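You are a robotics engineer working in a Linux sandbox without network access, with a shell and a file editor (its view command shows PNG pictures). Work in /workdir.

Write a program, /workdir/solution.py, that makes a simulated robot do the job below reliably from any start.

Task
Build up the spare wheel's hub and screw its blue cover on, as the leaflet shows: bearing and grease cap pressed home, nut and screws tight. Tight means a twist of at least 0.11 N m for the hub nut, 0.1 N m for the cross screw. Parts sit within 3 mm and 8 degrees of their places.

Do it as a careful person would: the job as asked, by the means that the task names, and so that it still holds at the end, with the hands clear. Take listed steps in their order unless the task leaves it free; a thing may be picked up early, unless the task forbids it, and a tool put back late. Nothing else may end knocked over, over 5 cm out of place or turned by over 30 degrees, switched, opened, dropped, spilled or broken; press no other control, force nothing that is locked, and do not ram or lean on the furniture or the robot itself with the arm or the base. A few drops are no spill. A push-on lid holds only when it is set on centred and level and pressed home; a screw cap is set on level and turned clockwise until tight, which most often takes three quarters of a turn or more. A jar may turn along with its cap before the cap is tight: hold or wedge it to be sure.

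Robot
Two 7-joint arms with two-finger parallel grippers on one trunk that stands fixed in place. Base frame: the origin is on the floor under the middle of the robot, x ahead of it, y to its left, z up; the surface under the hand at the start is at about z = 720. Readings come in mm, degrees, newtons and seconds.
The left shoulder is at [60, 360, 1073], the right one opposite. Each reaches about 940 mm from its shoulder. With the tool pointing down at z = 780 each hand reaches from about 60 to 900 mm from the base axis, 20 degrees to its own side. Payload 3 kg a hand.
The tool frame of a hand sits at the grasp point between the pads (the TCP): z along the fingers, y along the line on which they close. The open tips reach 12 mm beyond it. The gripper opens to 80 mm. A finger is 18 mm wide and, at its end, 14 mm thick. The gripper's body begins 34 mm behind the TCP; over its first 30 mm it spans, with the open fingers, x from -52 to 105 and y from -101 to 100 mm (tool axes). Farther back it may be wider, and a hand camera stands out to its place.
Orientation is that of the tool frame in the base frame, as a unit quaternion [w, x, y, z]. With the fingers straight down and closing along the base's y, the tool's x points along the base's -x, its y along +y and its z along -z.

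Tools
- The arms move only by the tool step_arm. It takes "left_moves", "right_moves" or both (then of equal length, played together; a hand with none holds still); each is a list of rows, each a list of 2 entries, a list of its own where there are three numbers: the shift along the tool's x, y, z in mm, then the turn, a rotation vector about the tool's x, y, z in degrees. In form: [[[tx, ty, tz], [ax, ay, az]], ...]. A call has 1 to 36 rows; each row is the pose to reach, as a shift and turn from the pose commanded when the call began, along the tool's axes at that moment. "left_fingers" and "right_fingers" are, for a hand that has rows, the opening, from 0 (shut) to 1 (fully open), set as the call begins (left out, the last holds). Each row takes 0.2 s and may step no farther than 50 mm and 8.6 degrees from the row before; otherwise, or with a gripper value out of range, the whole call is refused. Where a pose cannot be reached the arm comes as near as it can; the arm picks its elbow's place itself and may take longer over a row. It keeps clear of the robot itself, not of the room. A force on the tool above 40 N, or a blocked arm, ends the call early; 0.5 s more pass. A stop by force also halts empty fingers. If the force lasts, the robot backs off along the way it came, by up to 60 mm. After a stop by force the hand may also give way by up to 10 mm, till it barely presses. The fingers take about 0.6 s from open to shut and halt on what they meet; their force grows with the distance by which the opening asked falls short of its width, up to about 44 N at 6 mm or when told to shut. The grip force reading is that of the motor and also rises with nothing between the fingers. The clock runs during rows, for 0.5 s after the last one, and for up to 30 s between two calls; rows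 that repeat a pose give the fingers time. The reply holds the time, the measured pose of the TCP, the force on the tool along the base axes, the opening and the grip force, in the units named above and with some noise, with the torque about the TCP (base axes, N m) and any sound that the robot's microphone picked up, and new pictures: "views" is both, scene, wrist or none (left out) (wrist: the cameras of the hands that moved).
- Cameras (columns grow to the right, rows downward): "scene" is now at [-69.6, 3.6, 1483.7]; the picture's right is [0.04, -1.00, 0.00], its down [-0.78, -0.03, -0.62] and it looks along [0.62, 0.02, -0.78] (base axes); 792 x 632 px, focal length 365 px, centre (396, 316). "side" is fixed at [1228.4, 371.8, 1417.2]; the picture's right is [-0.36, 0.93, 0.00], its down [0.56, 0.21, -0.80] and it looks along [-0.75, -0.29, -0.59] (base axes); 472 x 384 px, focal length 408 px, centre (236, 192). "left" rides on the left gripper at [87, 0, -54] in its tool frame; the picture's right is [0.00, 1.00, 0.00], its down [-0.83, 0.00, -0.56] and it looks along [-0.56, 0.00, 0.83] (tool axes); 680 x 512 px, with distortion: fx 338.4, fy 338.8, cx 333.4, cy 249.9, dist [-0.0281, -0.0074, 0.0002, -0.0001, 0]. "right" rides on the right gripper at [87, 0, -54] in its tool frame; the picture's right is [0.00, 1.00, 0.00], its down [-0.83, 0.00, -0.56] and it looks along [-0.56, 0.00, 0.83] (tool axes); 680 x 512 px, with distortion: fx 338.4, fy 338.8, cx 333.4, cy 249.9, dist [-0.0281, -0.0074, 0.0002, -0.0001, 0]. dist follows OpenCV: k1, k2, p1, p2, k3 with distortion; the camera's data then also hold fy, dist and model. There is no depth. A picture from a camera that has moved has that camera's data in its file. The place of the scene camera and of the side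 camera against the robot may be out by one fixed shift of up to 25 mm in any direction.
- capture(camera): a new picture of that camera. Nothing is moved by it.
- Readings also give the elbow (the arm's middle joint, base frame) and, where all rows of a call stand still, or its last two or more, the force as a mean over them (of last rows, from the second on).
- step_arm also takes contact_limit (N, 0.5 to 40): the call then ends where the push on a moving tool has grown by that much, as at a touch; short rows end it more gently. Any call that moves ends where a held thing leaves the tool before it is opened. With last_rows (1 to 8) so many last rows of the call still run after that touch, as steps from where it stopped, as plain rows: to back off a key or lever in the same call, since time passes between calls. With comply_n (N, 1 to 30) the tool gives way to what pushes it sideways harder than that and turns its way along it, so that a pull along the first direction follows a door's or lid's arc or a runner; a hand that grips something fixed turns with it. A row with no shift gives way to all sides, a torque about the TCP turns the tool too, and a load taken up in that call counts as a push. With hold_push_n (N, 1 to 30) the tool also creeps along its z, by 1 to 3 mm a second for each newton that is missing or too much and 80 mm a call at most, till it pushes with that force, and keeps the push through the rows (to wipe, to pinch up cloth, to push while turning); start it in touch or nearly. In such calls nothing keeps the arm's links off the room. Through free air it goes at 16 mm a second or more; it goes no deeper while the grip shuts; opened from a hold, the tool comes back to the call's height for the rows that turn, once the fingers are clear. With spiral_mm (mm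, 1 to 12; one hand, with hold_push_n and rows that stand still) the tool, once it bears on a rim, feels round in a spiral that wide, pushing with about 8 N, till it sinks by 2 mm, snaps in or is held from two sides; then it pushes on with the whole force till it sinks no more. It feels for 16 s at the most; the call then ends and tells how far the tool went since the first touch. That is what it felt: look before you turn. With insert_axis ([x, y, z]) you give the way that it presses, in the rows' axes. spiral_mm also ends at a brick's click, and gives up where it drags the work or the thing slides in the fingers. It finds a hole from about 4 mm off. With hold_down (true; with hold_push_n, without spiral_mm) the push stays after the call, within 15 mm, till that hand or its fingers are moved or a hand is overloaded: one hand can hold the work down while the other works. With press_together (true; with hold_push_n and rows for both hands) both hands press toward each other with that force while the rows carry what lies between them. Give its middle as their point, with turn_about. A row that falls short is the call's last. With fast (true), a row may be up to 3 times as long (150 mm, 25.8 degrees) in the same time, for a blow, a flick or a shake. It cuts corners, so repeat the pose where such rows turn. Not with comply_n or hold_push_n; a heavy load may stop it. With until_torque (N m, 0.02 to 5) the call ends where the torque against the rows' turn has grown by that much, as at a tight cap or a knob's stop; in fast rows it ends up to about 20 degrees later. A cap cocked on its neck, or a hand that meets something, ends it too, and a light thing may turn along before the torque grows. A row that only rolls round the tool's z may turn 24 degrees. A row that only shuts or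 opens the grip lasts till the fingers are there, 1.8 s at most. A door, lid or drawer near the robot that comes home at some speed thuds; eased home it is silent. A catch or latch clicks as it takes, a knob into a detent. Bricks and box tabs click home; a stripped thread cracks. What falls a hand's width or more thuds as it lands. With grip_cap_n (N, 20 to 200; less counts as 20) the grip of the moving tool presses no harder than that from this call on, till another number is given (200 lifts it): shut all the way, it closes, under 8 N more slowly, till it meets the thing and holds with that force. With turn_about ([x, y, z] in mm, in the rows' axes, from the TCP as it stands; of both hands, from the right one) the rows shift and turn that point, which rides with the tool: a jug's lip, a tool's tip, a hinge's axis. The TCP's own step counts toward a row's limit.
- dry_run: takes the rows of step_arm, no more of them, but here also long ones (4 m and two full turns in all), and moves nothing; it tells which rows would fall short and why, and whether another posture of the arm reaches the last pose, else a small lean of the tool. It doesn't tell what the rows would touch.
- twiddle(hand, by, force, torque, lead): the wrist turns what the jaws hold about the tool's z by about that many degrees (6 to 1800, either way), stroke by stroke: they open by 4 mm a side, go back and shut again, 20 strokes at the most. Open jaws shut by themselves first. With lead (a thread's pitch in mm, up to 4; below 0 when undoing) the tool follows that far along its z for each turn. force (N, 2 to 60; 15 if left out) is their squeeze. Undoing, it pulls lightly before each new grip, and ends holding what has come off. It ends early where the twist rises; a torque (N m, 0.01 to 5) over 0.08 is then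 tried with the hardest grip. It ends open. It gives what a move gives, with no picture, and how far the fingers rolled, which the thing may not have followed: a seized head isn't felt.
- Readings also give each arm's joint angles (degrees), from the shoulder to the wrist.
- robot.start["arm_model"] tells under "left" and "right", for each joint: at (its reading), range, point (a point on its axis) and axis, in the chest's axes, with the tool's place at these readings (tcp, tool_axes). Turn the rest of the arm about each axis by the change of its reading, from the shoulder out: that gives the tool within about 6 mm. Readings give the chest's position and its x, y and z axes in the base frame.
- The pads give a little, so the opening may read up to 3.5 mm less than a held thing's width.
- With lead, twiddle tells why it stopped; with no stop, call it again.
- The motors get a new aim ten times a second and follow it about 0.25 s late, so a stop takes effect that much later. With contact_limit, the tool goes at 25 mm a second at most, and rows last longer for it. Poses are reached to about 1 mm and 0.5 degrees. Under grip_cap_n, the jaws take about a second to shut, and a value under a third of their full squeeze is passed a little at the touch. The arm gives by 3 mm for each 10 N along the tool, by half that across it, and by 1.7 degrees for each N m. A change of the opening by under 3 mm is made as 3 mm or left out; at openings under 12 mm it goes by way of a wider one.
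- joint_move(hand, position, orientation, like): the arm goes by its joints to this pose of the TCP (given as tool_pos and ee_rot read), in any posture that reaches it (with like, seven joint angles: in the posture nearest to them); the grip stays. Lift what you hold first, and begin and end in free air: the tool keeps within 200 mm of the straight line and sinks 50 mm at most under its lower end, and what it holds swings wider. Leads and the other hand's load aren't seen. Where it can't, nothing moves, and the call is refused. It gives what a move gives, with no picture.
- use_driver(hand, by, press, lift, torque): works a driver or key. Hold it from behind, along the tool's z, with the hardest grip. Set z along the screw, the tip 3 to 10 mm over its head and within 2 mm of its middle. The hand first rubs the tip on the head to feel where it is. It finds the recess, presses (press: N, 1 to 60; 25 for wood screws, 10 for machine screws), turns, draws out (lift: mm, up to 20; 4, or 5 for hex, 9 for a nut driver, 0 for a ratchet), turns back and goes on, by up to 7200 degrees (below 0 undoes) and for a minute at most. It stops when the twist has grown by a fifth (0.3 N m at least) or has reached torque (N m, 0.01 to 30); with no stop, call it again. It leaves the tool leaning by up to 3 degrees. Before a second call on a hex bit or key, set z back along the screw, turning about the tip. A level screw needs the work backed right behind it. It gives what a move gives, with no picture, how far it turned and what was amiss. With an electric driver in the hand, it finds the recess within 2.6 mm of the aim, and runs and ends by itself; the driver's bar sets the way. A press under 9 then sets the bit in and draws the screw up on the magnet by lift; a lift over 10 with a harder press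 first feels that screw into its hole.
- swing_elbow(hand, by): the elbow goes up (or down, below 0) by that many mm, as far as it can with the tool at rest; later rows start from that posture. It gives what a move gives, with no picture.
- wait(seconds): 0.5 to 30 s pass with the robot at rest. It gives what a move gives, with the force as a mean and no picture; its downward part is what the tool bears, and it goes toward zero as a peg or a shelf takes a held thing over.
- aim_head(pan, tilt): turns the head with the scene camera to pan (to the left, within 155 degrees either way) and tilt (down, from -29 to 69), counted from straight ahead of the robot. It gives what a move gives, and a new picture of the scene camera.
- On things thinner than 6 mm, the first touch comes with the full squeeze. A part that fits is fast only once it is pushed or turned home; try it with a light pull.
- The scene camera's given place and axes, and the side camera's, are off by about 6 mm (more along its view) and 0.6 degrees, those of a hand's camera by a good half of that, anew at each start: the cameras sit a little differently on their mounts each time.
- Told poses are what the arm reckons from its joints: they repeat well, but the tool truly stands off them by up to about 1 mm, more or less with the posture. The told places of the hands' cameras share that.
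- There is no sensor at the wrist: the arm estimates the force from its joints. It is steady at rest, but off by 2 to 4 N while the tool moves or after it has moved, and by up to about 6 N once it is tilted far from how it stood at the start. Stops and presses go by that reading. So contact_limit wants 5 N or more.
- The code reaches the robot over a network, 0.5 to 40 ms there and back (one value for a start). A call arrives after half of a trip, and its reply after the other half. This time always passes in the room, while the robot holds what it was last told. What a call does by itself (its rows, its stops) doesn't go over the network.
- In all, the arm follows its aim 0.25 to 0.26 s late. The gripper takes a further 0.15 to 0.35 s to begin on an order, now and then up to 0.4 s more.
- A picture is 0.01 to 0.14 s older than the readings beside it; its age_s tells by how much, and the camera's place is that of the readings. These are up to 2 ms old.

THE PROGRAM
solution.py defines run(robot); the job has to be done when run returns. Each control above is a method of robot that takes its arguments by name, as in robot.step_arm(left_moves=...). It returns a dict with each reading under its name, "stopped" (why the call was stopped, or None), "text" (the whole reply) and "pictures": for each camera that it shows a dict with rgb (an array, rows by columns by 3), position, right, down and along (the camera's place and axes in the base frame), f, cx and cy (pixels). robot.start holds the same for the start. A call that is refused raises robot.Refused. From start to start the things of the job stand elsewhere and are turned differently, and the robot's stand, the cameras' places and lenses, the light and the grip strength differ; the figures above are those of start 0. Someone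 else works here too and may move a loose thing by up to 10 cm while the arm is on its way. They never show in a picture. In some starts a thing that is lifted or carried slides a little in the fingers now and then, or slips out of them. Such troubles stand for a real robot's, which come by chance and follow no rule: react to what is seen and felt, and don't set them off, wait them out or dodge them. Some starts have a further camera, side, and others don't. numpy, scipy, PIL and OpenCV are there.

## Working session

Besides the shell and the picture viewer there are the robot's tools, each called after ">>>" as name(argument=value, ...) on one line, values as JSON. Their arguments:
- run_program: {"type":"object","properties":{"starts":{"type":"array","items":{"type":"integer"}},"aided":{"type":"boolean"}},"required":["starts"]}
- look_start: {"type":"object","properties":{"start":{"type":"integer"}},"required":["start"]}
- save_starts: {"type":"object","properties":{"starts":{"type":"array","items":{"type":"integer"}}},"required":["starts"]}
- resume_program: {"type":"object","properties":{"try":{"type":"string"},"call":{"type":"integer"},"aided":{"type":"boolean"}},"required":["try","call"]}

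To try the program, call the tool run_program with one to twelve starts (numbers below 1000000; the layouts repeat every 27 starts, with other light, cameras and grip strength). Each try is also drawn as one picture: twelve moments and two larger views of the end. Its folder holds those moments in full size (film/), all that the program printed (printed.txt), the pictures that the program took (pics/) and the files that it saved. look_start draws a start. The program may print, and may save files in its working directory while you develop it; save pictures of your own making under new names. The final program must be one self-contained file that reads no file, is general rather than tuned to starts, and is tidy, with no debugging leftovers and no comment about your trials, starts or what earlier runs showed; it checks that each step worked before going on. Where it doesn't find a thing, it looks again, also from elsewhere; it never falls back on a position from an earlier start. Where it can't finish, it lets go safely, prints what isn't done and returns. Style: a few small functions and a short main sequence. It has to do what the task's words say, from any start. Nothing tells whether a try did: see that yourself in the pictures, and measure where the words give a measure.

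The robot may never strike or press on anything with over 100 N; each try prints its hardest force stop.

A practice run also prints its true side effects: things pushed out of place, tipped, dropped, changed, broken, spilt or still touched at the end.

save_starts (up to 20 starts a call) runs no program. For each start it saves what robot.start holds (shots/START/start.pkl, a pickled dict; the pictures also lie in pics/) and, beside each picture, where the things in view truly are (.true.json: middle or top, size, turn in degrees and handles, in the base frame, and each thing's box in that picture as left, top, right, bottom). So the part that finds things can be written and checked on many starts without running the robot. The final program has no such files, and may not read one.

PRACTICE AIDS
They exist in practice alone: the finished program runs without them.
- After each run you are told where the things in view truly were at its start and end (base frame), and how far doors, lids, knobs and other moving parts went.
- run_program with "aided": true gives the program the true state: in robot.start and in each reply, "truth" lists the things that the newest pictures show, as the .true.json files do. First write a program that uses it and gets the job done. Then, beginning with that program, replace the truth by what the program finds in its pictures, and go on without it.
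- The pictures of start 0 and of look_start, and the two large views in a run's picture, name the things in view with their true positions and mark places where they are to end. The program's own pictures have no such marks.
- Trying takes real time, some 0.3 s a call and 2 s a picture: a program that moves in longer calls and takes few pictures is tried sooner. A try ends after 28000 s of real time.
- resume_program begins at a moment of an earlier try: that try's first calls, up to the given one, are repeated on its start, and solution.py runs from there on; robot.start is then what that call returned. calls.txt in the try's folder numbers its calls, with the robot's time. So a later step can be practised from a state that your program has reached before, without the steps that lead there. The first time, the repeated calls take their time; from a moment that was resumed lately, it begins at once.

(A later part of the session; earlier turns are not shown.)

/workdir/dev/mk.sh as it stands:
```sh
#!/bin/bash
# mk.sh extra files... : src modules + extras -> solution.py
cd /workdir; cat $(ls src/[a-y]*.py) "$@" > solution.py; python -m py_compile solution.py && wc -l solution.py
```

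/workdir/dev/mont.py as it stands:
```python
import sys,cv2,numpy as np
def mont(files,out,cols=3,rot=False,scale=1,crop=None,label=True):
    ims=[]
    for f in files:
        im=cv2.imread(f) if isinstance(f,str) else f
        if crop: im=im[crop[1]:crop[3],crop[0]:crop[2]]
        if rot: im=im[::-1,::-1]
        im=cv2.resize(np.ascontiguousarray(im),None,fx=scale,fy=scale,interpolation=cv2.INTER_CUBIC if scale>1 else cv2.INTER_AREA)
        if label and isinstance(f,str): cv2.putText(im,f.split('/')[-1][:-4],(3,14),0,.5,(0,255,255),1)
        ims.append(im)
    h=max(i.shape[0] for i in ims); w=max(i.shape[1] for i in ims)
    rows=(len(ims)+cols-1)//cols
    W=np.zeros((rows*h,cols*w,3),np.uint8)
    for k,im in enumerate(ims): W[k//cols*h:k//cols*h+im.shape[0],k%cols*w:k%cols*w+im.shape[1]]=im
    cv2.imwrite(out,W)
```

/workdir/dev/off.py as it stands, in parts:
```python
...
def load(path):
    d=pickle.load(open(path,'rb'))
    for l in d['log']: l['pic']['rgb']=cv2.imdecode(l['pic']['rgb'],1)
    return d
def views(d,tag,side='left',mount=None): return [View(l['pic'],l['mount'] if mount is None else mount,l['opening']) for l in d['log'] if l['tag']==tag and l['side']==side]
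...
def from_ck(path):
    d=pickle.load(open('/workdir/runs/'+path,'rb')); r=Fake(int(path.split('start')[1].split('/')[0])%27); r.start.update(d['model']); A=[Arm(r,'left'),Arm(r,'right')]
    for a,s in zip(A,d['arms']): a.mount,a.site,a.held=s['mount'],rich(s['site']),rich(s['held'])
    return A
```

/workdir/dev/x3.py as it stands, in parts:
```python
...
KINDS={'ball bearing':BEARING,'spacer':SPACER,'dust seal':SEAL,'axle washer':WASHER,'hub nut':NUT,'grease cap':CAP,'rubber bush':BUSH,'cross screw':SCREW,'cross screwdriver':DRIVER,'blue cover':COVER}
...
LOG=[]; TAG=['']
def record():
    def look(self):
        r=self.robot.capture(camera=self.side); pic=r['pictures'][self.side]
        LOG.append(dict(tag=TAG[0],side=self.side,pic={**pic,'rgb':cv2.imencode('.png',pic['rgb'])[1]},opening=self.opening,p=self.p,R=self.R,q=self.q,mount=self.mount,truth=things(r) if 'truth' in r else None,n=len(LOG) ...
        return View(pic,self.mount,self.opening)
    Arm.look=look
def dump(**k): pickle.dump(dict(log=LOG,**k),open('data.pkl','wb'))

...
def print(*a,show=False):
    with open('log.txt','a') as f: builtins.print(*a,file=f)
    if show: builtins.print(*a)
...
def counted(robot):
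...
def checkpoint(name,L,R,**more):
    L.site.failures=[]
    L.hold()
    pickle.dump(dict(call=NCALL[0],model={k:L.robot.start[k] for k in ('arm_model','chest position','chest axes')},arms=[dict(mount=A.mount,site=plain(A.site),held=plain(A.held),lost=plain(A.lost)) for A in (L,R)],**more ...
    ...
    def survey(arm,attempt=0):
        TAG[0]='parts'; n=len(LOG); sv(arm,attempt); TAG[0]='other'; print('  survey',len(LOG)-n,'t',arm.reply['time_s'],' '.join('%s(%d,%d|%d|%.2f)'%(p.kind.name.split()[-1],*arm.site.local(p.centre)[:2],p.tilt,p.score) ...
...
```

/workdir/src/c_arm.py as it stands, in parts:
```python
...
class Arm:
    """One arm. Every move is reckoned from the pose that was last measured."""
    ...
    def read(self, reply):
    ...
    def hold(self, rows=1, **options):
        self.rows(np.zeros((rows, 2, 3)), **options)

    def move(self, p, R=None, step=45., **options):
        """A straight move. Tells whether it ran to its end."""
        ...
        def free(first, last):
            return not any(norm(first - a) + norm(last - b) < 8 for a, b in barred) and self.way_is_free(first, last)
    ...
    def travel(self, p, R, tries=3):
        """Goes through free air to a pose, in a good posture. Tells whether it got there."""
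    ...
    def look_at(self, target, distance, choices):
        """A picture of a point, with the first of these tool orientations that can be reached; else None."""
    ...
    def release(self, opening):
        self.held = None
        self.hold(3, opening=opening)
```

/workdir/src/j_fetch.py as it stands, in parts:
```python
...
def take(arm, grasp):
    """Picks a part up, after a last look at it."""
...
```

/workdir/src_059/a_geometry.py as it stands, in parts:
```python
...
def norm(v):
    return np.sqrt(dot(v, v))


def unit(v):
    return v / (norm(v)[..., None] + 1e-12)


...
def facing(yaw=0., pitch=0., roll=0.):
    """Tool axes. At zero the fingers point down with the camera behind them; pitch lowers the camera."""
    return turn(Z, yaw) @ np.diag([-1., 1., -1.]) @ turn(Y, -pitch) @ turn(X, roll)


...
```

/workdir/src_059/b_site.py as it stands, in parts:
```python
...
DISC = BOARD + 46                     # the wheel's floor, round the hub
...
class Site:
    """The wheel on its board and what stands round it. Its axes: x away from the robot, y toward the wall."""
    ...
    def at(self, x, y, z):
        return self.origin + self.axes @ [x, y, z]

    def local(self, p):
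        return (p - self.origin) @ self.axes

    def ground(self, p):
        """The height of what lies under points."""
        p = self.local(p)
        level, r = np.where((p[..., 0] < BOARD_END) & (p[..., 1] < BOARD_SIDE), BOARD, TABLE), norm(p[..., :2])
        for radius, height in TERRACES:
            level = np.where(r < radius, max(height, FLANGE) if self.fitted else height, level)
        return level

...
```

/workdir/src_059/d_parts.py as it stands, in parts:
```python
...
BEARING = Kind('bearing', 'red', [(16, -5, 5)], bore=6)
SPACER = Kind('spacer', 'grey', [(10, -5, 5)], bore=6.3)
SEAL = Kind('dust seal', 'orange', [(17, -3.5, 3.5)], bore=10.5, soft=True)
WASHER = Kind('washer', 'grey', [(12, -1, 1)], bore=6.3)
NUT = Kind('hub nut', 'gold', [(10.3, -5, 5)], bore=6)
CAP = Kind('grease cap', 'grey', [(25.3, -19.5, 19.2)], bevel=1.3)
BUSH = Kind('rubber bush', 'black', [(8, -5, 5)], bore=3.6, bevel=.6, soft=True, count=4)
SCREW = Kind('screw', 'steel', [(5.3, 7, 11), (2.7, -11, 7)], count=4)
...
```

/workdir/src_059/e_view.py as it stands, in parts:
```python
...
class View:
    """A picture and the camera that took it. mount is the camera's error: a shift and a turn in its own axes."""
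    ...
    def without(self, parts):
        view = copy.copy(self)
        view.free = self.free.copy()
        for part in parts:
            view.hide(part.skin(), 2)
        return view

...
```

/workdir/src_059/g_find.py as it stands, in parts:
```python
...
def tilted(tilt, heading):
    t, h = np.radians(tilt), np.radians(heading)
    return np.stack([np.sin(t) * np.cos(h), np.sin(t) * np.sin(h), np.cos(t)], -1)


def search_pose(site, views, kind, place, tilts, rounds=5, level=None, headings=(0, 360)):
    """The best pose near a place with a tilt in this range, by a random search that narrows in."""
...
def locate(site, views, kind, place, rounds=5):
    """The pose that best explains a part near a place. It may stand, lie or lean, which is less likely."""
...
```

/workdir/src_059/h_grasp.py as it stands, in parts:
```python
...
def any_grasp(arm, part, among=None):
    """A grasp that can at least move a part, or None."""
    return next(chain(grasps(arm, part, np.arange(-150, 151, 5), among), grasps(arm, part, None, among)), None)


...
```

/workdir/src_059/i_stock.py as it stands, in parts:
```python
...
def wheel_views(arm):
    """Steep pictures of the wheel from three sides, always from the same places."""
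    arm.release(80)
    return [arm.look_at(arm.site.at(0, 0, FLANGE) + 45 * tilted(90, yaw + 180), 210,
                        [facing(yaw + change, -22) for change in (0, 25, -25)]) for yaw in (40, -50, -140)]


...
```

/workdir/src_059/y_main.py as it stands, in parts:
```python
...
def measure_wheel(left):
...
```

```bash
cd /workdir; grep -n -E "screwdriver|swivel|point down|tip|driver mid" runs/059_start5/log.txt | grep -v -E "again t|changes|survey" | cut -c1-165 | sed -n 9,70p
```

```text
113:the screwdriver lay badly: trying again
115:  grip screwdriver sq 1 pitch 0 w 33.5 t 793.1 [436.  421.4 750.3] F [0.4 0.  0.9] M [-0.01  0.22 -0.12] op 31.9 | 
116:  point down (np.float64(0.17637342738561945), np.float64(52.5))
118:swivel t 814.7 [671.  339.5 946.9] F [0.4 2.  0.1] M [ 0.42 -0.28  0.11] op 29.5 | 
120:  tip [  1.62  -0.23 173.53] 0.13
121:tip touch t 826.2 [599.2 436.3 903.8] F [-0.6 -0.1  1.3] M [0.05 0.04 0.04] op 29.5 | stopped in row 18 (left hand): the force on the tool changed by as much as 
122:  tip [  2.22  -0.03 172.09] 0.18
123:   driver mid in tool [-2.   3.7 69.2] model [ 0.9 -0.  70.9] op 29.5 88 158.0
126:   tip [123.1 197.4 733.6] F [-0.5  0.8  0.9] None 
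127:  tip [  1.02  -2.43 172.1 ] 0.01
129:  tip [  1.02  -0.83 172.1 ] 0.27
130:tip touch t 860.9 [599.  434.5 903.7] F [-0.4 -0.1  1. ] M [ 0.3  -0.03  0.01] op 29.5 | stopped in row 17 (left hand): the force on the tool changed by as much 
131:  tip [  1.62  -0.63 172.  ] 0.30
132:   driver mid in tool [-2.6  3.1 69.5] model [ 0.7 -0.3 70.8] op 29.5 87 46.0
135:swivel t 901.0 [439.1 422.4 752.3] F [-1.8 -0.3  3.8] M [ 0.44 -0.16  0.05] op 29.5 | 
136:  look_for ['screwdriver'] [-100.  312.  744.] ['screwdriver(-103,312|87|1.46) err [ -4.2 -13.3   0.3]/101']
138:  grip screwdriver sq 1 pitch 0 w 33.5 t 938.6 [433.8 422.  749.9] F [-1.9  0.4  0.3] M [ 0.04 -0.06  0.14] op 29.0 | 
139:  point down (np.float64(0.1807295329825407), np.float64(52.5))
140:swivel t 960.3 [670.9 339.1 948.2] F [1.2 2.  0.4] M [ 0.36 -0.18 -0.02] op 29.4 | 
142:  tip [  0.71   0.06 173.44] 0.15
143:tip touch t 972.2 [597.9 435.6 906. ] F [-0.8 -0.3  1.2] M [0.23 0.01 0.02] op 29.4 | stopped in row 16 (left hand): the force on the tool changed by as much as 
144:  tip [  0.91  -0.14 174.3 ] 0.17
145:   driver mid in tool [-2.2  4.1 71.4] model [ 0.4 -0.1 73.1] op 29.4 87 -179.0
148:swivel t 997.0 [436.2 421.7 754.4] F [-1.5  0.3  6.5] M [0.46 0.1  0.1 ] op 29.1 | 
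149:  look_for ['screwdriver'] [-103.  313.  744.] ['screwdriver(-102,307|86|1.49) err [ -3.8 -13.3   0.3]/101']
151:  look_for ['screwdriver'] [-102.  308.  744.] ['screwdriver(-102,307|87|1.48) err [ -3.6 -13.4   0.3]/101']
153:the screwdriver lies elsewhere: trying again
155:  grip screwdriver sq 1 pitch 9 w 33.5 t 1064.8 [436.2 413.6 751.5] F [ 0.1 -0.6  1.1] M [0.2  0.21 0.02] op 28.8 | 
156:  point down (np.float64(0.4769060897279155), np.float64(52.5))
158:swivel t 1087.5 [671.4 338.9 952.9] F [0.5 2.6 0. ] M [ 0.53 -0.31  0.01] op 28.9 | 
159:  tip [  2.99   0.42 178.52] 0.14
160:tip touch t 1097.8 [600.2 437.5 907.8] F [-1.4  0.2  0.3] M [ 0.07 -0.01  0.06] op 28.9 | stopped in row 19 (left hand): the force on the tool changed by as much
161:  tip [  3.99   0.82 176.08] 0.18
162:   driver mid in tool [ 4.   3.9 73.4] model [ 1.6  0.3 74.9] op 28.9 86 157.0
164:swivel t 1123.2 [438.1 413.5 753.2] F [-1.1  0.3  2.5] M [ 0.39 -0.02  0.11] op 28.9 | 
165:  look_for ['screwdriver'] [-102.  308.  744.] ['screwdriver(-100,305|87|1.49) err [ -3.5 -13.2   0.3]/101']
167:  grip screwdriver sq 1 pitch 9 w 33.5 t 1165.6 [437.4 411.5 750.3] F [-1.7 -0.1  0.2] M [0.02 0.05 0.06] op 28.9 | 
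168:  point down (np.float64(0.4717418228548539), np.float64(52.5))
169:swivel t 1190.0 [670.6 340.  953.6] F [1.  2.2 0.8] M [ 0.52 -0.33  0.03] op 29.0 | 
170:  tip [  3.17  -0.88 177.44] 0.16
171:tip touch t 1200.0 [598.8 437.5 910.4] F [-1.1  0.   0.6] M [ 0.1  -0.03 -0.04] op 29.0 | stopped in row 16 (left hand): the force on the tool changed by as much
172:  tip [  2.57  -0.88 178.71] 0.15
173:   driver mid in tool [ 1.7  2.8 76. ] model [ 1.1 -0.4 77.5] op 29.0 87 131.0
175:swivel t 1224.6 [438.1 412.5 754.5] F [-4.2  1.5 10.8] M [ 0.28 -0.05  0.13] op 28.9 | 
177:  look_for ['screwdriver'] [-100.  306.  744.] ['screwdriver(-102,307|86|1.20) err [ -3.  -12.9   0.3]/101']
179:  grip screwdriver sq 1 pitch 9 w 33.5 t 1264.1 [436.3 412.6 751.3] F [-2.   0.6  0.8] M [ 0.02 -0.17  0.  ] op 28.8 | 
180:  point down (np.float64(0.469705095070498), np.float64(52.5))
182:swivel t 1286.2 [671.4 339.6 953.8] F [0.  2.7 0.7] M [ 0.49 -0.27 -0.04] op 28.9 | 
183:  tip [  2.38   0.73 178.73] 0.14
184:tip touch t 1299.5 [599.7 436.3 908. ] F [-0.2  0.2  0.4] M [0.09 0.14 0.09] op 28.9 | stopped in row 20 (left hand): the force on the tool changed by as much as
185:  tip [  3.58   1.33 176.28] 0.17
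186:   driver mid in tool [ 3.5  4.7 73.6] model [ 1.5  0.5 75.1] op 28.9 86 147.0
190:swivel t 1322.4 [438.3 414.4 752.6] F [-1.8  1.   9. ] M [0.53 0.15 0.15] op 28.9 | 
192:  look_for ['screwdriver'] [-102.  307.  744.] ['screwdriver(-101,307|86|1.49) err [ -4.2 -13.6   0.3]/101']
194:  grip screwdriver sq 1 pitch 9 w 33.5 t 1360.3 [438.1 413.2 751.3] F [-1.7 -0.1  0. ] M [ 0.03 -0.08 -0.02] op 28.9 | 
195:  point down (np.float64(0.47461716140481186), np.float64(52.5))
197:swivel t 1383.0 [671.7 339.2 954. ] F [0.4 3.  0.2] M [ 0.56 -0.29  0.09] op 28.9 | 
199:  tip [  2.88   0.52 178.48] 0.14
200:tip touch t 1396.1 [599.7 436.5 907.5] F [-1.3  0.  -0.2] M [0.19 0.01 0.15] op 28.9 | stopped in row 20 (left hand): the force on the tool changed by as much as
201:  tip [  3.68   0.12 175.78] 0.14
202:   driver mid in tool [ 3.6  3.8 73.4] model [ 1.5  0.  74.6] op 28.9 86 156.0
206:swivel t 1421.1 [439.1 413.6 752.6] F [-0.8  2.   6.4] M [ 0.27 -0.05  0.14] op 28.9 | 
```

```bash
cd /workdir; for r in 054_start7 054_start20 055_start7; do echo == $r; grep -E "grip screwdriver|swivel|point down|driver mid" runs/$r/log.txt | cut -c1-150; done
```

```text
== 054_start7
  grip screwdriver sq 1 pitch 9 w 33.5 t 94.0 [338.  467.6 751.3] F [-1.1  2.6 -0.2] M [-0.39  0.07  0.17] op 32.9 | 
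   driver mid in tool [72.  -1.7 -9.4] model [72.5  0.1 -5.5] op 32.9 1 90.0
  point down [(np.float64(45.0), np.float64(6.1)), (np.float64(52.5), np.float64(1.0)), (np.float64(60.0), np.float64(1.8)), (np.float64(67.5), np.flo
swivel t 115.0 [572.7 390.  952.3] F [2.4 3.2 0.5] M [ 0.11 -0.49  0.09] op 31.5 | 
   driver mid in tool [ 5.9  0.8 74.3] model [ 1.8  1.  76.8] op 31.3 86 -126.0
   driver mid in tool [ 6.1  0.1 73.4] model [ 1.4 -0.6 75.4] op 31.3 86 -127.0
swivel t 139.8 [339.8 467.7 754.1] F [-1.  -0.2  3.3] M [ 0.29 -0.04  0.05] op 31.3 | 
   driver mid in tool [72.4 -0.2 -5. ] model [71.6 -0.4 -0.4] op 31.3 18 89.0
  grip screwdriver sq 1 pitch 9 w 33.5 t 185.9 [341.9 466.6 751.1] F [-1.4 -0.2 -0.7] M [-0.14 -0.06  0.12] op 31.5 | 
   driver mid in tool [72.7 -0.2 -9.6] model [73.1  0.  -5.5] op 31.5 22 91.0
  point down [(np.float64(45.0), np.float64(6.1)), (np.float64(52.5), np.float64(1.0)), (np.float64(60.0), np.float64(1.8)), (np.float64(67.5), np.flo
swivel t 207.2 [572.6 390.8 955.3] F [2.  3.5 1.1] M [ 0.41 -0.22 -0.06] op 31.5 | 
   driver mid in tool [ 6.8  1.3 74.2] model [ 2.2  0.4 77.5] op 31.3 85 -131.0
   driver mid in tool [ 7.3  1.3 73.9] model [ 2.2  0.2 75.2] op 31.3 85 -132.0
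swivel t 233.5 [343.5 467.6 753.1] F [-0.2  1.3  3.4] M [ 0.34 -0.02  0.13] op 31.5 | 
   driver mid in tool [72.5 -0.1 -5.2] model [71.2  0.2 -0.9] op 31.5 19 90.0
== 054_start20
  grip screwdriver sq 1 pitch 0 w 33.5 t 64.4 [438.5 321.6 750.2] F [0.2 1.1 0.9] M [-0.2   0.1   0.06] op 32.9 | 
   driver mid in tool [68.6 -1.9  2.6] model [69.3  0.1  6.2] op 32.9 0 91.0
  point down [(np.float64(45.0), np.float64(3.4)), (np.float64(52.5), np.float64(0.2)), (np.float64(60.0), np.float64(0.2)), (np.float64(67.5), np.flo
swivel t 85.4 [673.  240.3 949.1] F [2.7 2.8 0.1] M [ 0.38 -0.53  0.05] op 31.9 | 
   driver mid in tool [ 5.  -0.1 71.9] model [ 1.2  0.5 72.4] op 31.9 85 -132.0
   driver mid in tool [ 3.9 -0.1 71.8] model [ 0.9 -0.2 73.3] op 31.9 85 -131.0
swivel t 109.8 [440.1 323.  751.2] F [2.1 3.  3.4] M [0.43 0.1  0.06] op 31.9 | 
   driver mid in tool [71.   0.1  1.3] model [70.   0.7  9.9] op 31.9 19 90.0
  grip screwdriver sq 1 pitch 0 w 33.5 t 133.8 [442.5 324.2 750.4] F [ 1.2  0.  -0.4] M [-0.03  0.19  0.11] op 31.6 | 
   driver mid in tool [69.   0.5  1.9] model [69.6  0.1  6.3] op 31.6 22 90.0
  point down [(np.float64(45.0), np.float64(3.4)), (np.float64(52.5), np.float64(0.2)), (np.float64(60.0), np.float64(0.2)), (np.float64(67.5), np.flo
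swivel t 154.6 [672.4 240.2 948.5] F [2.6 3.1 2.6] M [ 0.47 -0.13 -0.05] op 31.3 | 
   driver mid in tool [ 3.9 -0.3 73.6] model [ 1.6  0.2 72.6] op 31.3 84 -131.0
   driver mid in tool [ 3.1 -0.  72.1] model [ 1.3  0.1 74.7] op 31.3 84 -133.0
swivel t 180.2 [445.6 325.3 754.4] F [0.9 1.6 6.6] M [ 0.44  0.16 -0.09] op 31.3 | 
   driver mid in tool [65.6  0.2  8.5] model [71.2  0.3 11.4] op 31.3 19 91.0
== 055_start7
  grip screwdriver sq 1 pitch 9 w 33.5 t 1267.6 [338.3 466.4 751.2] F [-1.1  2.5  0.9] M [-0.44 -0.13  0.03] op 32.9 | 
  point down [(np.float64(45.0), np.float64(6.0)), (np.float64(52.5), np.float64(1.0)), (np.float64(60.0), np.float64(1.8)), (np.float64(67.5), np.flo
swivel t 1289.9 [571.6 388.7 952.8] F [2.2 3.5 0.8] M [-0.08 -0.48 -0.03] op 31.5 | 
   driver mid in tool [ 7.   0.5 75.3] model [ 1.2 -0.4 76.1] op 31.5 87 -130.0
swivel t 1453.2 [340.2 466.7 753.6] F [-2.   1.   5.3] M [-0.19 -0.06  0.21] op 32.6 | 
```

```bash
cd /workdir; cat > dev/q15.py <<'E'
exec(open('/workdir/dev/off.py').read())
for k,name,near in ((7,'spacer',(-30,97)),(5,'spacer',(-21,26)),(13,'ball bearing',(-22,94)),(5,'axle washer',(-65,120))):
    d=pickle.load(open(f'runs/059_start{k}/data.pkl','rb')); L,R=from_ck(f'059_start{k}/ck_2.pkl' if k!=13 else '059_start13/ck_1.pkl'); S=L.site
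    if S.wood is None: S.wood=np.array([.1,.15])
    hits=[(l,t) for l in d['log'] for t in l['truth'] or [] if t['name']==name and norm(S.local(np.array(t['centre']))[:2]-near)<4][:5]
    V=[]
    for l,t in hits:
        l['pic']['rgb']=cv2.imdecode(l['pic']['rgb'],1); V.append(View(l['pic'],l['mount'],l['opening']))
    c=np.array(t['centre']); kind=KINDS[name]; print(name,S.local(c),t['tilt'],t['yaw'],[ (v.eye-c).round().tolist() for v in V])
    for nm,VV in (('wheel',V[:3]),('close',V[3:])):
        VV=[v.without(S.fittings) for v in VV]
        p=locate(S,VV,kind,c+[2,1,0]); print('  ',nm,p.centre-c,round(p.tilt),round(p.score,2),end=' | ')
        if t['tilt']%180<5:
            q=search_pose(S,VV,kind,c,(0,0),level=c[2]); print('at true level',q.centre-c,round(q.score,2),end='')
        print()
E
python dev/q15.py
```

```text
spacer [-30.4  97.3 784. ] 0 97.0 [[-35.0, -154.0, 244.0], [-25.0, -31.0, 245.0], [97.0, -41.0, 245.0], [-38.0, 26.0, 141.0], [-6.0, 11.0, 148.0]]
   wheel [ 0.2 -0.8 -1. ] 0 0.64 | at true level [ 0.3 -0.9  0. ] 0.63
   close [ 3.   1.8 -1. ] 0 0.81 | at true level [3.1 1.8 0. ] 0.8
spacer [-21.3  26.1 788. ] 0 72.0 [[-47.0, -85.0, 240.0], [-37.0, 42.0, 240.0], [90.0, 32.0, 240.0], [-16.0, -2.0, 149.0], [-14.0, 13.0, 148.0]]
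   wheel [-0.4  0.1  0. ] 0 0.65 | at true level [-0.6  0.1  0. ] 0.65
   close [3.2 2.1 0. ] 0 0.77 | at true level [3.2 2.1 0. ] 0.77
ball bearing [-22.   94.4 795.1] 90 32.0 [[-48.0, -150.0, 239.0], [-33.0, -25.0, 240.0], [92.0, -40.0, 239.0], [-38.0, 32.0, 135.0], [-4.0, 16.0, 143.0]]
   wheel [-0.7 -0.1 -0.9] 89 0.38 | 
   close [-1.1 -1.1 -1. ] 90 0.49 | 
axle washer [-65.4 120.1 825. ] 0 27.0 [[-3.0, -179.0, 203.0], [7.0, -52.0, 203.0], [134.0, -62.0, 204.0], [-15.0, -5.0, 138.0], [-13.0, 8.0, 137.0]]
   wheel [ 0.1 -0.8  2. ] 0 1.23 | at true level [-0.1 -0.4  0. ] 1.29
   close [-0.6 -0.2  2. ] 0 0.67 | at true level [-0.5 -0.1  0. ] 0.68
```

```bash
cd /workdir; grep -E "again t|look_for" runs/059_start11/log.txt | tail -4 | cut -c1-150; cat > /tmp/q.py <<'E'
exec(open('/workdir/dev/off.py').read())
d=load('runs/059_start11/data.pkl'); V=views(d,'again')[-3:]+views(d,'for')[-1:]
cv2.imwrite('/tmp/a.png',np.hstack([cv2.resize((v.picture['rgb'][:,:,::-1]*(.6+.4*v.free[...,None])).astype(np.uint8),None,fx=.6,fy=.6) for v in V[-3:]]))
E
python /tmp/q.py
```

```text
  look_for ['screwdriver'] [-39. 324. 744.] ['screwdriver(-39,323|86|1.35) err [  1.3 -13.4  -2.7]/0']
  again t 558.0 False screwdriver(-39,323|86|1.36) err [  1.3 -13.5  -2.7]/0 0.04 0.00 [-0.7  0.9]
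  look_for ['screwdriver'] [-39. 324. 744.] ['screwdriver(-39,323|87|1.40) err [  1.3 -13.3  -2.7]/0']
  again t 598.3 False screwdriver(-39,323|86|1.35) err [  1.3 -13.4  -2.7]/0 0.04 0.00 [-0.9  1.3]
```

View /tmp/a.png

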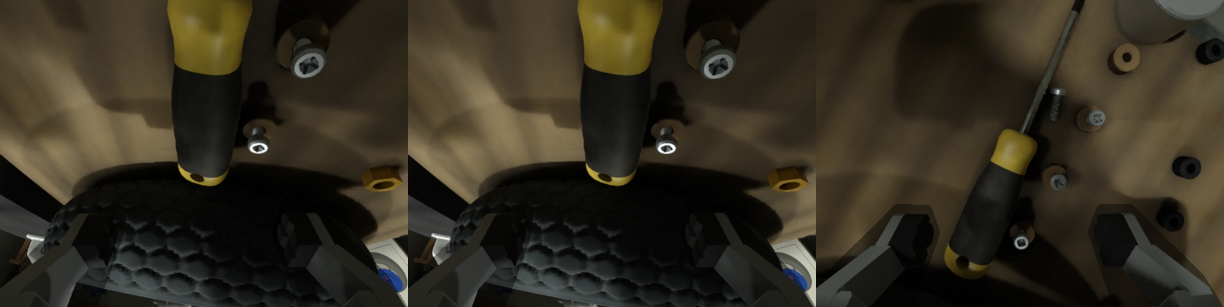

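```bash
cd /workdir; cat > dev/e13.py <<'E'
def run(robot):
    record(); counted(robot); L,R=Arm(robot,'left'),Arm(robot,'right'); L.other,R.other=R,L
    measure_wheel(L); S=L.site; D=np.random.default_rng(int(S.origin.sum()*1000)%100000); survey(L); checkpoint('1',L,R,step=1)
    TAG[0]='w0'; wheel_views(L); n=0; old=[]
    def now(): return [t for l in LOG[-3:] for t in l['truth'] if t['name'] in KINDS]
    try:
      for kind in (WASHER,SPACER,BEARING,BUSH,SCREW,SEAL,NUT,BUSH,SCREW,BUSH,SCREW,BUSH,SCREW,CAP):
        TAG[0]='other'
        try:
            g=next((g for p in S.parts if p.kind is kind for g in [any_grasp(L,p)] if g),None)
            if not g: continue
            take(L,g)
            for _ in range(10):
                p=S.at(0,0,D.uniform(875,905))+D.uniform(50,190)*tilted(90,D.uniform(20,160))
                if L.travel(p,facing(D.uniform(-90,30))): break
            L.held=None; L.move(L.p+unit(S.at(0,0,p[2])-p)*60,step=30,opening=min(L.opening+12,80)); L.hold(5)
        except Retry as e: print(kind.name,e); L.held=None; L.release(60); L.move(L.p+60*Z); continue
        n+=1; TAG[0]='w%d'%n; wheel_views(L)
        T=[t for t in now() if KINDS[t['name']] is kind and norm(S.local(np.array(t['centre']))[:2])<215 and all(norm(np.subtract(t['centre'],o))>4 for o in old)]
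        old+=[t['centre'] for t in now()]
        print('DROP',n,kind.name,T and (S.local(np.array(T[0]['centre'])).round(1),T[0]['tilt']))
        if T:
            TAG[0]='c%d'%n; c=np.array(T[0]['centre'])+D.normal(0,2,3); c[2]=S.ground(c)+5
            for yaw in (40,-50,-140): L.look_at(c,150,[facing(yaw+a,b) for b in (-12,-25) for a in (0,25,-25)])
    finally: dump(left=(L.site.origin,L.site.yaw,L.mount),wood=S.wood)
E
dev/mk.sh dev/x3.py dev/e13.py
```

```text
2174 solution.py
```

>>> run_program(starts=[10,12,15,22,25,26], aided=true)

```text
start 10: the program ran to its end; ended at 655 s after 446 calls; force stops 0; side effects: none; picture: runs/060_start10/film.png
truly, at the start (base frame, mm): spacer middle [647.0, 504.0, 737.0], turned 95.0 degrees; dust seal middle [661.0, 574.0, 735.0], turned -71.0 degrees; axle washer middle [562.0, 445.0, 743.0], turned -90.0 degrees; rubber bush middle [611.0, 616.0, 737.0], turned 18.0 degrees; rubber bush middle [491.0, 545.0, 737.0], turned -131.0 degrees; rubber bush middle [487.0, 486.0, 737.0], turned -90.0 degrees; rubber bush middle [487.0, 439.0, 737.0], turned -90.0 degrees; blue cover middle [452.0, -200.0, 772.0], turned -90.0 degrees; ball bearing middle [630.0, 421.0, 737.0], turned 48.0 degrees; hub nut middle [547.0, 490.0, 737.0], turned -68.0 degrees; grease cap middle [554.0, 575.0, 751.0], turned -90.0 degrees; cross screw middle [390.0, 514.0, 736.0], turned 75.0 degrees; cross screw middle [424.0, 604.0, 736.0], turned -167.0 degrees; cross screw middle [432.0, 486.0, 743.0], turned -90.0 degrees; cross screw middle [432.0, 439.0, 743.0], turned -90.0 degrees; cross screwdriver middle [337.0, 490.0, 747.0], turned 90.0 degrees
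truly, at the end (base frame, mm): spacer middle [581.0, 227.0, 829.0], turned 101.0 degrees; dust seal middle [531.0, 220.0, 783.0], turned 70.0 degrees; axle washer middle [393.0, 219.0, 784.0], turned -144.0 degrees; rubber bush middle [396.0, 252.0, 784.0], turned -144.0 degrees; rubber bush middle [501.0, 215.0, 787.0], turned 123.0 degrees; rubber bush middle [451.0, 192.0, 788.0], turned 95.0 degrees; rubber bush middle [399.0, 187.0, 788.0], turned -12.0 degrees; blue cover middle [452.0, -200.0, 772.0], turned -90.0 degrees; ball bearing middle [624.0, 328.0, 737.0], turned 57.0 degrees; hub nut middle [449.0, 231.0, 788.0], turned -46.0 degrees; grease cap middle [405.0, 251.0, 802.0], turned -174.0 degrees; cross screw middle [384.0, 306.0, 826.0], turned -141.0 degrees; cross screw middle [478.0, 238.0, 783.0], turned 18.0 degrees; cross screw middle [467.0, 261.0, 783.0], turned -15.0 degrees; cross screw middle [473.0, 202.0, 787.0], turned -41.0 degrees; spare wheel middle [437.0, 165.0, 779.0], turned -90.0 degrees

start 12: the program ran to its end; ended at 595 s after 396 calls; force stops 0; side effects: none; picture: runs/060_start12/film.png
truly, at the start (base frame, mm): spacer middle [794.0, 384.0, 725.0], turned 123.0 degrees; dust seal middle [529.0, 569.0, 735.0], turned 85.0 degrees; axle washer middle [662.0, 395.0, 743.0], turned -90.0 degrees; rubber bush middle [775.0, 528.0, 725.0], turned -10.0 degrees; rubber bush middle [775.0, 578.0, 725.0], turned -149.0 degrees; rubber bush middle [587.0, 436.0, 737.0], turned -90.0 degrees; rubber bush middle [707.0, 354.0, 737.0], turned 179.0 degrees; blue cover middle [552.0, -250.0, 772.0], turned -90.0 degrees; ball bearing middle [722.0, 395.0, 737.0], turned -90.0 degrees; hub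 nut middle [669.0, 443.0, 737.0], turned 179.0 degrees; grease cap middle [676.0, 553.0, 751.0], turned -123.0 degrees; cross screw middle [603.0, 524.0, 736.0], turned 20.0 degrees; cross screw middle [636.0, 470.0, 736.0], turned 60.0 degrees; cross screw middle [532.0, 436.0, 743.0], turned -90.0 degrees; cross screw middle [532.0, 389.0, 743.0], turned -90.0 degrees; spare wheel middle [537.0, 115.0, 779.0], turned -90.0 degrees
truly, at the end (base frame, mm): spacer middle [639.0, 156.0, 784.0], turned 107.0 degrees; dust seal middle [476.0, 151.0, 786.0], turned 177.0 degrees; axle washer middle [575.0, 152.0, 784.0], turned -10.0 degrees; rubber bush middle [775.0, 528.0, 725.0], turned -10.0 degrees; rubber bush middle [775.0, 578.0, 725.0], turned -149.0 degrees; rubber bush middle [627.0, 125.0, 784.0], turned -85.0 degrees; rubber bush middle [526.0, 160.0, 791.0], turned 45.0 degrees; blue cover middle [552.0, -250.0, 772.0], turned -90.0 degrees; ball bearing middle [562.0, 124.0, 793.0], turned -145.0 degrees; hub nut middle [447.0, 92.0, 784.0], turned -56.0 degrees; grease cap middle [450.0, 203.0, 841.0], turned 63.0 degrees; cross screw middle [441.0, 134.0, 783.0], turned 96.0 degrees; cross screw middle [494.0, 193.0, 783.0], turned -153.0 degrees; cross screw middle [534.0, 170.0, 787.0], turned -78.0 degrees; spare wheel middle [537.0, 115.0, 779.0], turned -90.0 degrees; wheel board middle [532.0, 95.0, 738.0], turned -90.0 degrees

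start 15: the program ran to its end; ended at 657 s after 443 calls; force stops 0; side effects: none; picture: runs/060_start15/film.png
truly, at the start (base frame, mm): spacer middle [684.0, 432.0, 725.0], turned -111.0 degrees; dust seal middle [647.0, 506.0, 735.0], turned -19.0 degrees; axle washer middle [562.0, 395.0, 743.0], turned -90.0 degrees; rubber bush middle [449.0, 463.0, 737.0], turned -78.0 degrees; rubber bush middle [414.0, 574.0, 737.0], turned 179.0 degrees; rubber bush middle [598.0, 410.0, 737.0], turned -165.0 degrees; rubber bush middle [631.0, 423.0, 737.0], turned -2.0 degrees; blue cover middle [452.0, -250.0, 772.0], turned -90.0 degrees; ball bearing middle [650.0, 376.0, 737.0], turned -130.0 degrees; hub nut middle [597.0, 454.0, 737.0], turned 114.0 degrees; grease cap middle [568.0, 560.0, 751.0], turned -49.0 degrees; cross screw middle [405.0, 489.0, 736.0], turned -25.0 degrees; cross screw middle [495.0, 481.0, 736.0], turned -148.0 degrees; cross screw middle [396.0, 457.0, 736.0], turned -10.0 degrees; cross screw middle [432.0, 389.0, 743.0], turned -90.0 degrees; spare wheel middle [437.0, 115.0, 779.0], turned -90.0 degrees
truly, at the end (base frame, mm): spacer middle [479.0, 221.0, 784.0], turned -175.0 degrees; dust seal middle [437.0, 146.0, 791.0], turned 155.0 degrees; axle washer middle [489.0, 135.0, 784.0], turned -38.0 degrees; rubber bush middle [438.0, 147.0, 791.0], turned 7.0 degrees; rubber bush middle [467.0, 190.0, 788.0], turned -165.0 degrees; rubber bush middle [485.0, 200.0, 784.0], turned 169.0 degrees; rubber bush middle [490.0, 185.0, 784.0], turned 64.0 degrees; blue cover middle [452.0, -250.0, 772.0], turned -90.0 degrees; ball bearing middle [399.0, 213.0, 784.0], turned 55.0 degrees; hub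 nut middle [514.0, 184.0, 819.0], turned -154.0 degrees; grease cap middle [409.0, 186.0, 811.0], turned -112.0 degrees; cross screw middle [429.0, 117.0, 787.0], turned 158.0 degrees; cross screw middle [342.0, 233.0, 826.0], turned -124.0 degrees; cross screw middle [410.0, 220.0, 792.0], turned 1.0 degrees; spare wheel middle [437.0, 115.0, 779.0], turned -90.0 degrees; wheel board middle [432.0, 95.0, 738.0], turned -90.0 degrees

start 22: the program ran to its end; ended at 682 s after 458 calls; force stops 0; side effects: none; picture: runs/060_start22/film.png
truly, at the start (base frame, mm): spacer middle [772.0, 405.0, 737.0], turned -90.0 degrees; dust seal middle [807.0, 452.0, 735.0], turned -179.0 degrees; axle washer middle [712.0, 345.0, 743.0], turned -90.0 degrees; rubber bush middle [671.0, 417.0, 737.0], turned -180.0 degrees; rubber bush middle [748.0, 523.0, 737.0], turned 136.0 degrees; rubber bush middle [736.0, 310.0, 737.0], turned -96.0 degrees; rubber bush middle [773.0, 345.0, 737.0], turned -110.0 degrees; blue cover middle [602.0, -300.0, 772.0], turned -90.0 degrees; ball bearing middle [825.0, 357.0, 733.0], turned 125.0 degrees; hub nut middle [712.0, 405.0, 737.0], turned -90.0 degrees; grease cap middle [693.0, 516.0, 751.0], turned 83.0 degrees; cross screw middle [595.0, 523.0, 735.0], turned 88.0 degrees; cross screw middle [609.0, 426.0, 736.0], turned 159.0 degrees; cross screw middle [582.0, 386.0, 743.0], turned -90.0 degrees; cross screw middle [582.0, 339.0, 743.0], turned -90.0 degrees; cross screwdriver middle [487.0, 390.0, 747.0], turned 90.0 degrees
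truly, at the end (base frame, mm): spacer middle [530.0, 125.0, 789.0], turned -147.0 degrees; dust seal middle [578.0, 117.0, 787.0], turned 71.0 degrees; axle washer middle [668.0, 104.0, 780.0], turned -139.0 degrees; rubber bush middle [685.0, 132.0, 787.0], turned -99.0 degrees; rubber bush middle [530.0, 90.0, 791.0], turned 23.0 degrees; rubber bush middle [610.0, 86.0, 788.0], turned -40.0 degrees; rubber bush middle [538.0, 203.0, 828.0], turned -177.0 degrees; blue cover middle [602.0, -300.0, 772.0], turned -90.0 degrees; ball bearing middle [659.0, 188.0, 829.0], turned -12.0 degrees; hub nut middle [566.0, 35.0, 793.0], turned -167.0 degrees; grease cap middle [610.0, 136.0, 805.0], turned 110.0 degrees; cross screw middle [595.0, 523.0, 735.0], turned 88.0 degrees; cross screw middle [527.0, 106.0, 785.0], turned 47.0 degrees; cross screw middle [655.0, 119.0, 790.0], turned -30.0 degrees; cross screw middle [498.0, 115.0, 783.0], turned 52.0 degrees; spare wheel middle [587.0, 65.0, 779.0], turned -90.0 degrees

start 25: the program ran to its end; ended at 660 s after 439 calls; force stops 0; side effects: none; picture: runs/060_start25/film.png
truly, at the start (base frame, mm): spacer middle [672.0, 405.0, 737.0], turned -90.0 degrees; dust seal middle [589.0, 414.0, 735.0], turned -79.0 degrees; axle washer middle [612.0, 345.0, 743.0], turned -90.0 degrees; rubber bush middle [431.0, 476.0, 737.0], turned -106.0 degrees; rubber bush middle [633.0, 418.0, 737.0], turned -148.0 degrees; rubber bush middle [537.0, 386.0, 737.0], turned -90.0 degrees; rubber bush middle [727.0, 399.0, 725.0], turned -166.0 degrees; blue cover middle [502.0, -300.0, 772.0], turned -90.0 degrees; ball bearing middle [704.0, 350.0, 737.0], turned -121.0 degrees; hub nut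 middle [776.0, 410.0, 725.0], turned -130.0 degrees; grease cap middle [602.0, 524.0, 751.0], turned -107.0 degrees; cross screw middle [459.0, 441.0, 736.0], turned 66.0 degrees; cross screw middle [505.0, 485.0, 736.0], turned 174.0 degrees; cross screw middle [452.0, 403.0, 736.0], turned -125.0 degrees; cross screw middle [482.0, 339.0, 743.0], turned -90.0 degrees; cross screwdriver middle [387.0, 390.0, 747.0], turned 90.0 degrees
truly, at the end (base frame, mm): spacer middle [668.0, 491.0, 737.0], turned -88.0 degrees; dust seal middle [497.0, 120.0, 787.0], turned -69.0 degrees; axle washer middle [467.0, 119.0, 784.0], turned -15.0 degrees; rubber bush middle [516.0, 71.0, 791.0], turned 116.0 degrees; rubber bush middle [436.0, 194.0, 829.0], turned 145.0 degrees; rubber bush middle [565.0, 178.0, 829.0], turned 169.0 degrees; rubber bush middle [396.0, 177.0, 829.0], turned 61.0 degrees; blue cover middle [502.0, -300.0, 772.0], turned -90.0 degrees; ball bearing middle [390.0, 54.0, 784.0], turned 107.0 degrees; hub nut middle [538.0, 126.0, 786.0], turned -44.0 degrees; grease cap middle [473.0, 145.0, 804.0], turned 169.0 degrees; cross screw middle [523.0, 175.0, 783.0], turned 139.0 degrees; cross screw middle [554.0, 162.0, 783.0], turned 115.0 degrees; cross screw middle [529.0, 138.0, 788.0], turned 11.0 degrees; cross screw middle [578.0, 103.0, 783.0], turned 175.0 degrees; spare wheel middle [487.0, 65.0, 779.0], turned -90.0 degrees

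start 26: the program ran to its end; ended at 704 s after 466 calls; force stops 0; side effects: none; picture: runs/060_start26/film.png
truly, at the start (base frame, mm): spacer middle [665.0, 370.0, 737.0], turned -3.0 degrees; dust seal middle [622.0, 562.0, 735.0], turned 47.0 degrees; axle washer middle [562.0, 395.0, 743.0], turned -90.0 degrees; rubber bush middle [401.0, 538.0, 737.0], turned 56.0 degrees; rubber bush middle [651.0, 511.0, 737.0], turned -150.0 degrees; rubber bush middle [608.0, 353.0, 737.0], turned 90.0 degrees; rubber bush middle [577.0, 428.0, 737.0], turned 177.0 degrees; blue cover middle [452.0, -250.0, 772.0], turned -90.0 degrees; ball bearing middle [720.0, 423.0, 725.0], turned 126.0 degrees; hub nut middle [662.0, 424.0, 737.0], turned 169.0 degrees; grease cap middle [554.0, 525.0, 751.0], turned -90.0 degrees; cross screw middle [480.0, 524.0, 736.0], turned 43.0 degrees; cross screw middle [400.0, 480.0, 736.0], turned -8.0 degrees; cross screw middle [432.0, 436.0, 743.0], turned -90.0 degrees; cross screw middle [390.0, 451.0, 736.0], turned 180.0 degrees; spare wheel middle [437.0, 115.0, 779.0], turned -90.0 degrees
truly, at the end (base frame, mm): spacer middle [471.0, 213.0, 789.0], turned 3.0 degrees; dust seal middle [481.0, 160.0, 787.0], turned -104.0 degrees; axle washer middle [488.0, 187.0, 780.0], turned 67.0 degrees; rubber bush middle [531.0, 91.0, 787.0], turned -87.0 degrees; rubber bush middle [438.0, 164.0, 788.0], turned 65.0 degrees; rubber bush middle [491.0, 211.0, 784.0], turned -140.0 degrees; rubber bush middle [522.0, 150.0, 784.0], turned 88.0 degrees; blue cover middle [452.0, -250.0, 772.0], turned -90.0 degrees; ball bearing middle [421.0, 185.0, 788.0], turned 67.0 degrees; hub nut middle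 [428.0, 143.0, 792.0], turned 76.0 degrees; grease cap middle [568.0, 203.0, 845.0], turned 113.0 degrees; cross screw middle [462.0, 197.0, 783.0], turned -58.0 degrees; cross screw middle [375.0, 130.0, 787.0], turned 100.0 degrees; spare wheel middle [437.0, 115.0, 779.0], turned -90.0 degrees; wheel board middle [432.0, 95.0, 738.0], turned -90.0 degrees; leaflet middle [783.0, 101.0, 853.0], turned -90.0 degrees
```

```bash
cd /workdir; for k in 10 12 15 22 25 26; do grep DROP runs/060_start$k/log.txt | sed -E 's/DROP [0-9]+ //; s/\(array\(//; s/\)//g; s/ +/ /g; s/(rubber|dust|hub|grease) //' | tr '\n' ';'; echo; done
cat > dev/mkset.py <<'E'
exec(open('/workdir/dev/off.py').read())
C=[]
for k in (10,12,15,22,25,26):
    d=pickle.load(open(f'runs/060_start{k}/data.pkl','rb')); log=d['log']; old=[]
    lines=[l.split() for l in open(f'runs/060_start{k}/log.txt') if l.startswith('DROP')]
    order=[l for l in open(f'runs/060_start{k}/log.txt') if l.startswith('DROP')]
    for line in order:
        n=int(line.split()[1]); 
        if 'array' not in line: continue
        c=np.array(eval(line[line.index('array')+5:line.rindex(',')]))
        g=lambda t:[l for l in log if l['tag']==t]
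        S=Site(np.r_[d['left'][0][:2],DISC],d['left'][1])
        T=[t for l in g('w%d'%n)+g('c%d'%n) for t in l['truth'] if t['name'] in KINDS and t['centre'][2]>775 and 'cover' not in t['name']]
        t=min(T,key=lambda t:norm(S.local(np.array(t['centre']))-c))
        oth={tuple(o['centre']):o for o in T if norm(np.subtract(o['centre'],t['centre']))>2}
        C.append(dict(k=k,n=n,left=d['left'],wood=d['wood'],before=g('w%d'%(n-1)),after=g('w%d'%n),close=g('c%d'%n),t=t,others=list(oth.values())))
pickle.dump(C,open('dev/wheelset.pkl','wb')); print(len(C)); print(C[0]['t'])
E
python dev/mkset.py
```

```text
washer [-42. , 56.1, 784.1], 19;spacer [144. , 62.1, 829.1], 169;bush [ 15. , 28.1, 788.1], 0;screw [ 36. , 37.1, 787.1], 80;seal [ 94. , 55.1, 783.1], 180;nut [ 12. , 66.1, 788.1], 0;bush [-38. , 22.1, 788.1], 0;screw [ 30. , 96.1, 783.1], 81;bush [ 64. , 50.1, 787.1], 90;screw [ 41. , 73.1, 783.1], 80;bush [-41. , 87.1, 784.1], 0;screw [-53. , 142.1, 826.1], 94;cap [-32. , 86.1, 802.1], 8;
washer [ 38.8, 37.3, 784.1], 0;spacer [100.8, 40.3, 784.1], 0;bearing [ 24.8, 9.3, 793.1], 21;bush [ 89.8, 10.3, 784.1], 0;screw [-13.2, 30.3, 787.1], 80;seal [-61.2, 36.3, 786.1], 167;nut [-90.2, -22.7, 784.1], 180;bush [-11.2, 45.3, 791.1], 156;screw [-43.2, 78.3, 783.1], 81;screw [-96.2, 19.3, 783.1], 81;screw [ 86.8, 115.3, 824.1], 78;cap [-87.2, 88.3, 841.1], 23;
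washer [ 51.8, 19.6, 784. ], 0;spacer [ 41.8, 103.6, 784. ], 0;bearing [-38.2, 97.7, 784. ], 180;bush [ 52.8, 69.6, 784. ], 0;screw [-35.2, 60.7, 785. ], 95;seal [ -1.2, 28.7, 791. ], 17;nut [ 76.8, 68.6, 819. ], 0;bush [ 47.8, 85.6, 784. ], 0;screw [ -8.3, 1.7, 787. ], 80;bush [];screw [-95.1, 117.8, 826. ], 94;bush [ 29.8, 74.6, 788. ], 81;screw [-31.2, 95.7, 793. ], 80;cap [-28.2, 70.7, 811. ], 80;
washer [ 80.6, 39.2, 779.9], 180;spacer [-42.4, 69.2, 788.9], 90;bearing [ 71.6, 122.2, 828.9], 0;bush [-49.4, 137.3, 827.9], 5;screw [-45.4, 13.2, 786.9], 81;seal [-13.4, 56.2, 786.9], 0;nut [-21.4, -30.8, 792.9], 90;bush [ 97.6, 67.2, 786.9], 90;screw [ 67.6, 53.2, 789.9], 0;bush [ 21.6, 20.2, 787.9], 0;screw [-56.4, 43.3, 784.9], 95;bush [-57.4, 24.3, 790.9], 90;cap [ 22.6, 70.2, 804.9], 163;
washer [-16.7, 55.5, 783.9], 0;bearing [-96.7, -10.5, 783.9], 180;bush [-50.7, 129.5, 828.9], 0;screw [ 60.3, 48.5, 784.9], 67;seal [ 10.3, 55.5, 786.9], 0;nut [ 49.3, 60.5, 785.9], 12;bush [ 78.3, 113.5, 828.9], 0;screw [ 42.3, 73.5, 787.9], 44;bush [ 29.3, 6.5, 790.9], 90;screw [ 67.3, 97.5, 782.9], 80;bush [-90.7, 112.5, 828.9], 52;screw [ 28.3, 106.5, 782.9], 80;cap [-13.7, 80.5, 803.9], 14;
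washer [ 53.3, 57.1, 783. ], 11;spacer [ 33.3, 97. , 789. ], 90;bearing [-16.7, 69. , 788. ], 13;bush [ 81.3, 35.1, 784. ], 180;screw [-62.7, 14. , 787. ], 80;seal [ 43.3, 43.1, 787. ], 0;nut [ -9.7, 27. , 792. ], 23;bush [ 93.3, -24.9, 787. ], 90;screw [100.3, 53.1, 783. ], 80;bush [ 0.3, 48. , 788. ], 0;screw [ 74.3, 31.1, 783. ], 80;bush [ 53.3, 95.1, 784. ], 0;screw [ 24.3, 81. , 783. ], 81;cap [130.3, 87.1, 845. ], 4;
78
{'name': 'axle washer', 'centre': [395.0, 221.0, 784.0], 'size': [24.0, 24.0, 2.0], 'yaw': -139.0, 'tilt': 19, 'foot_top_z': [779.0, 790.0]}
```

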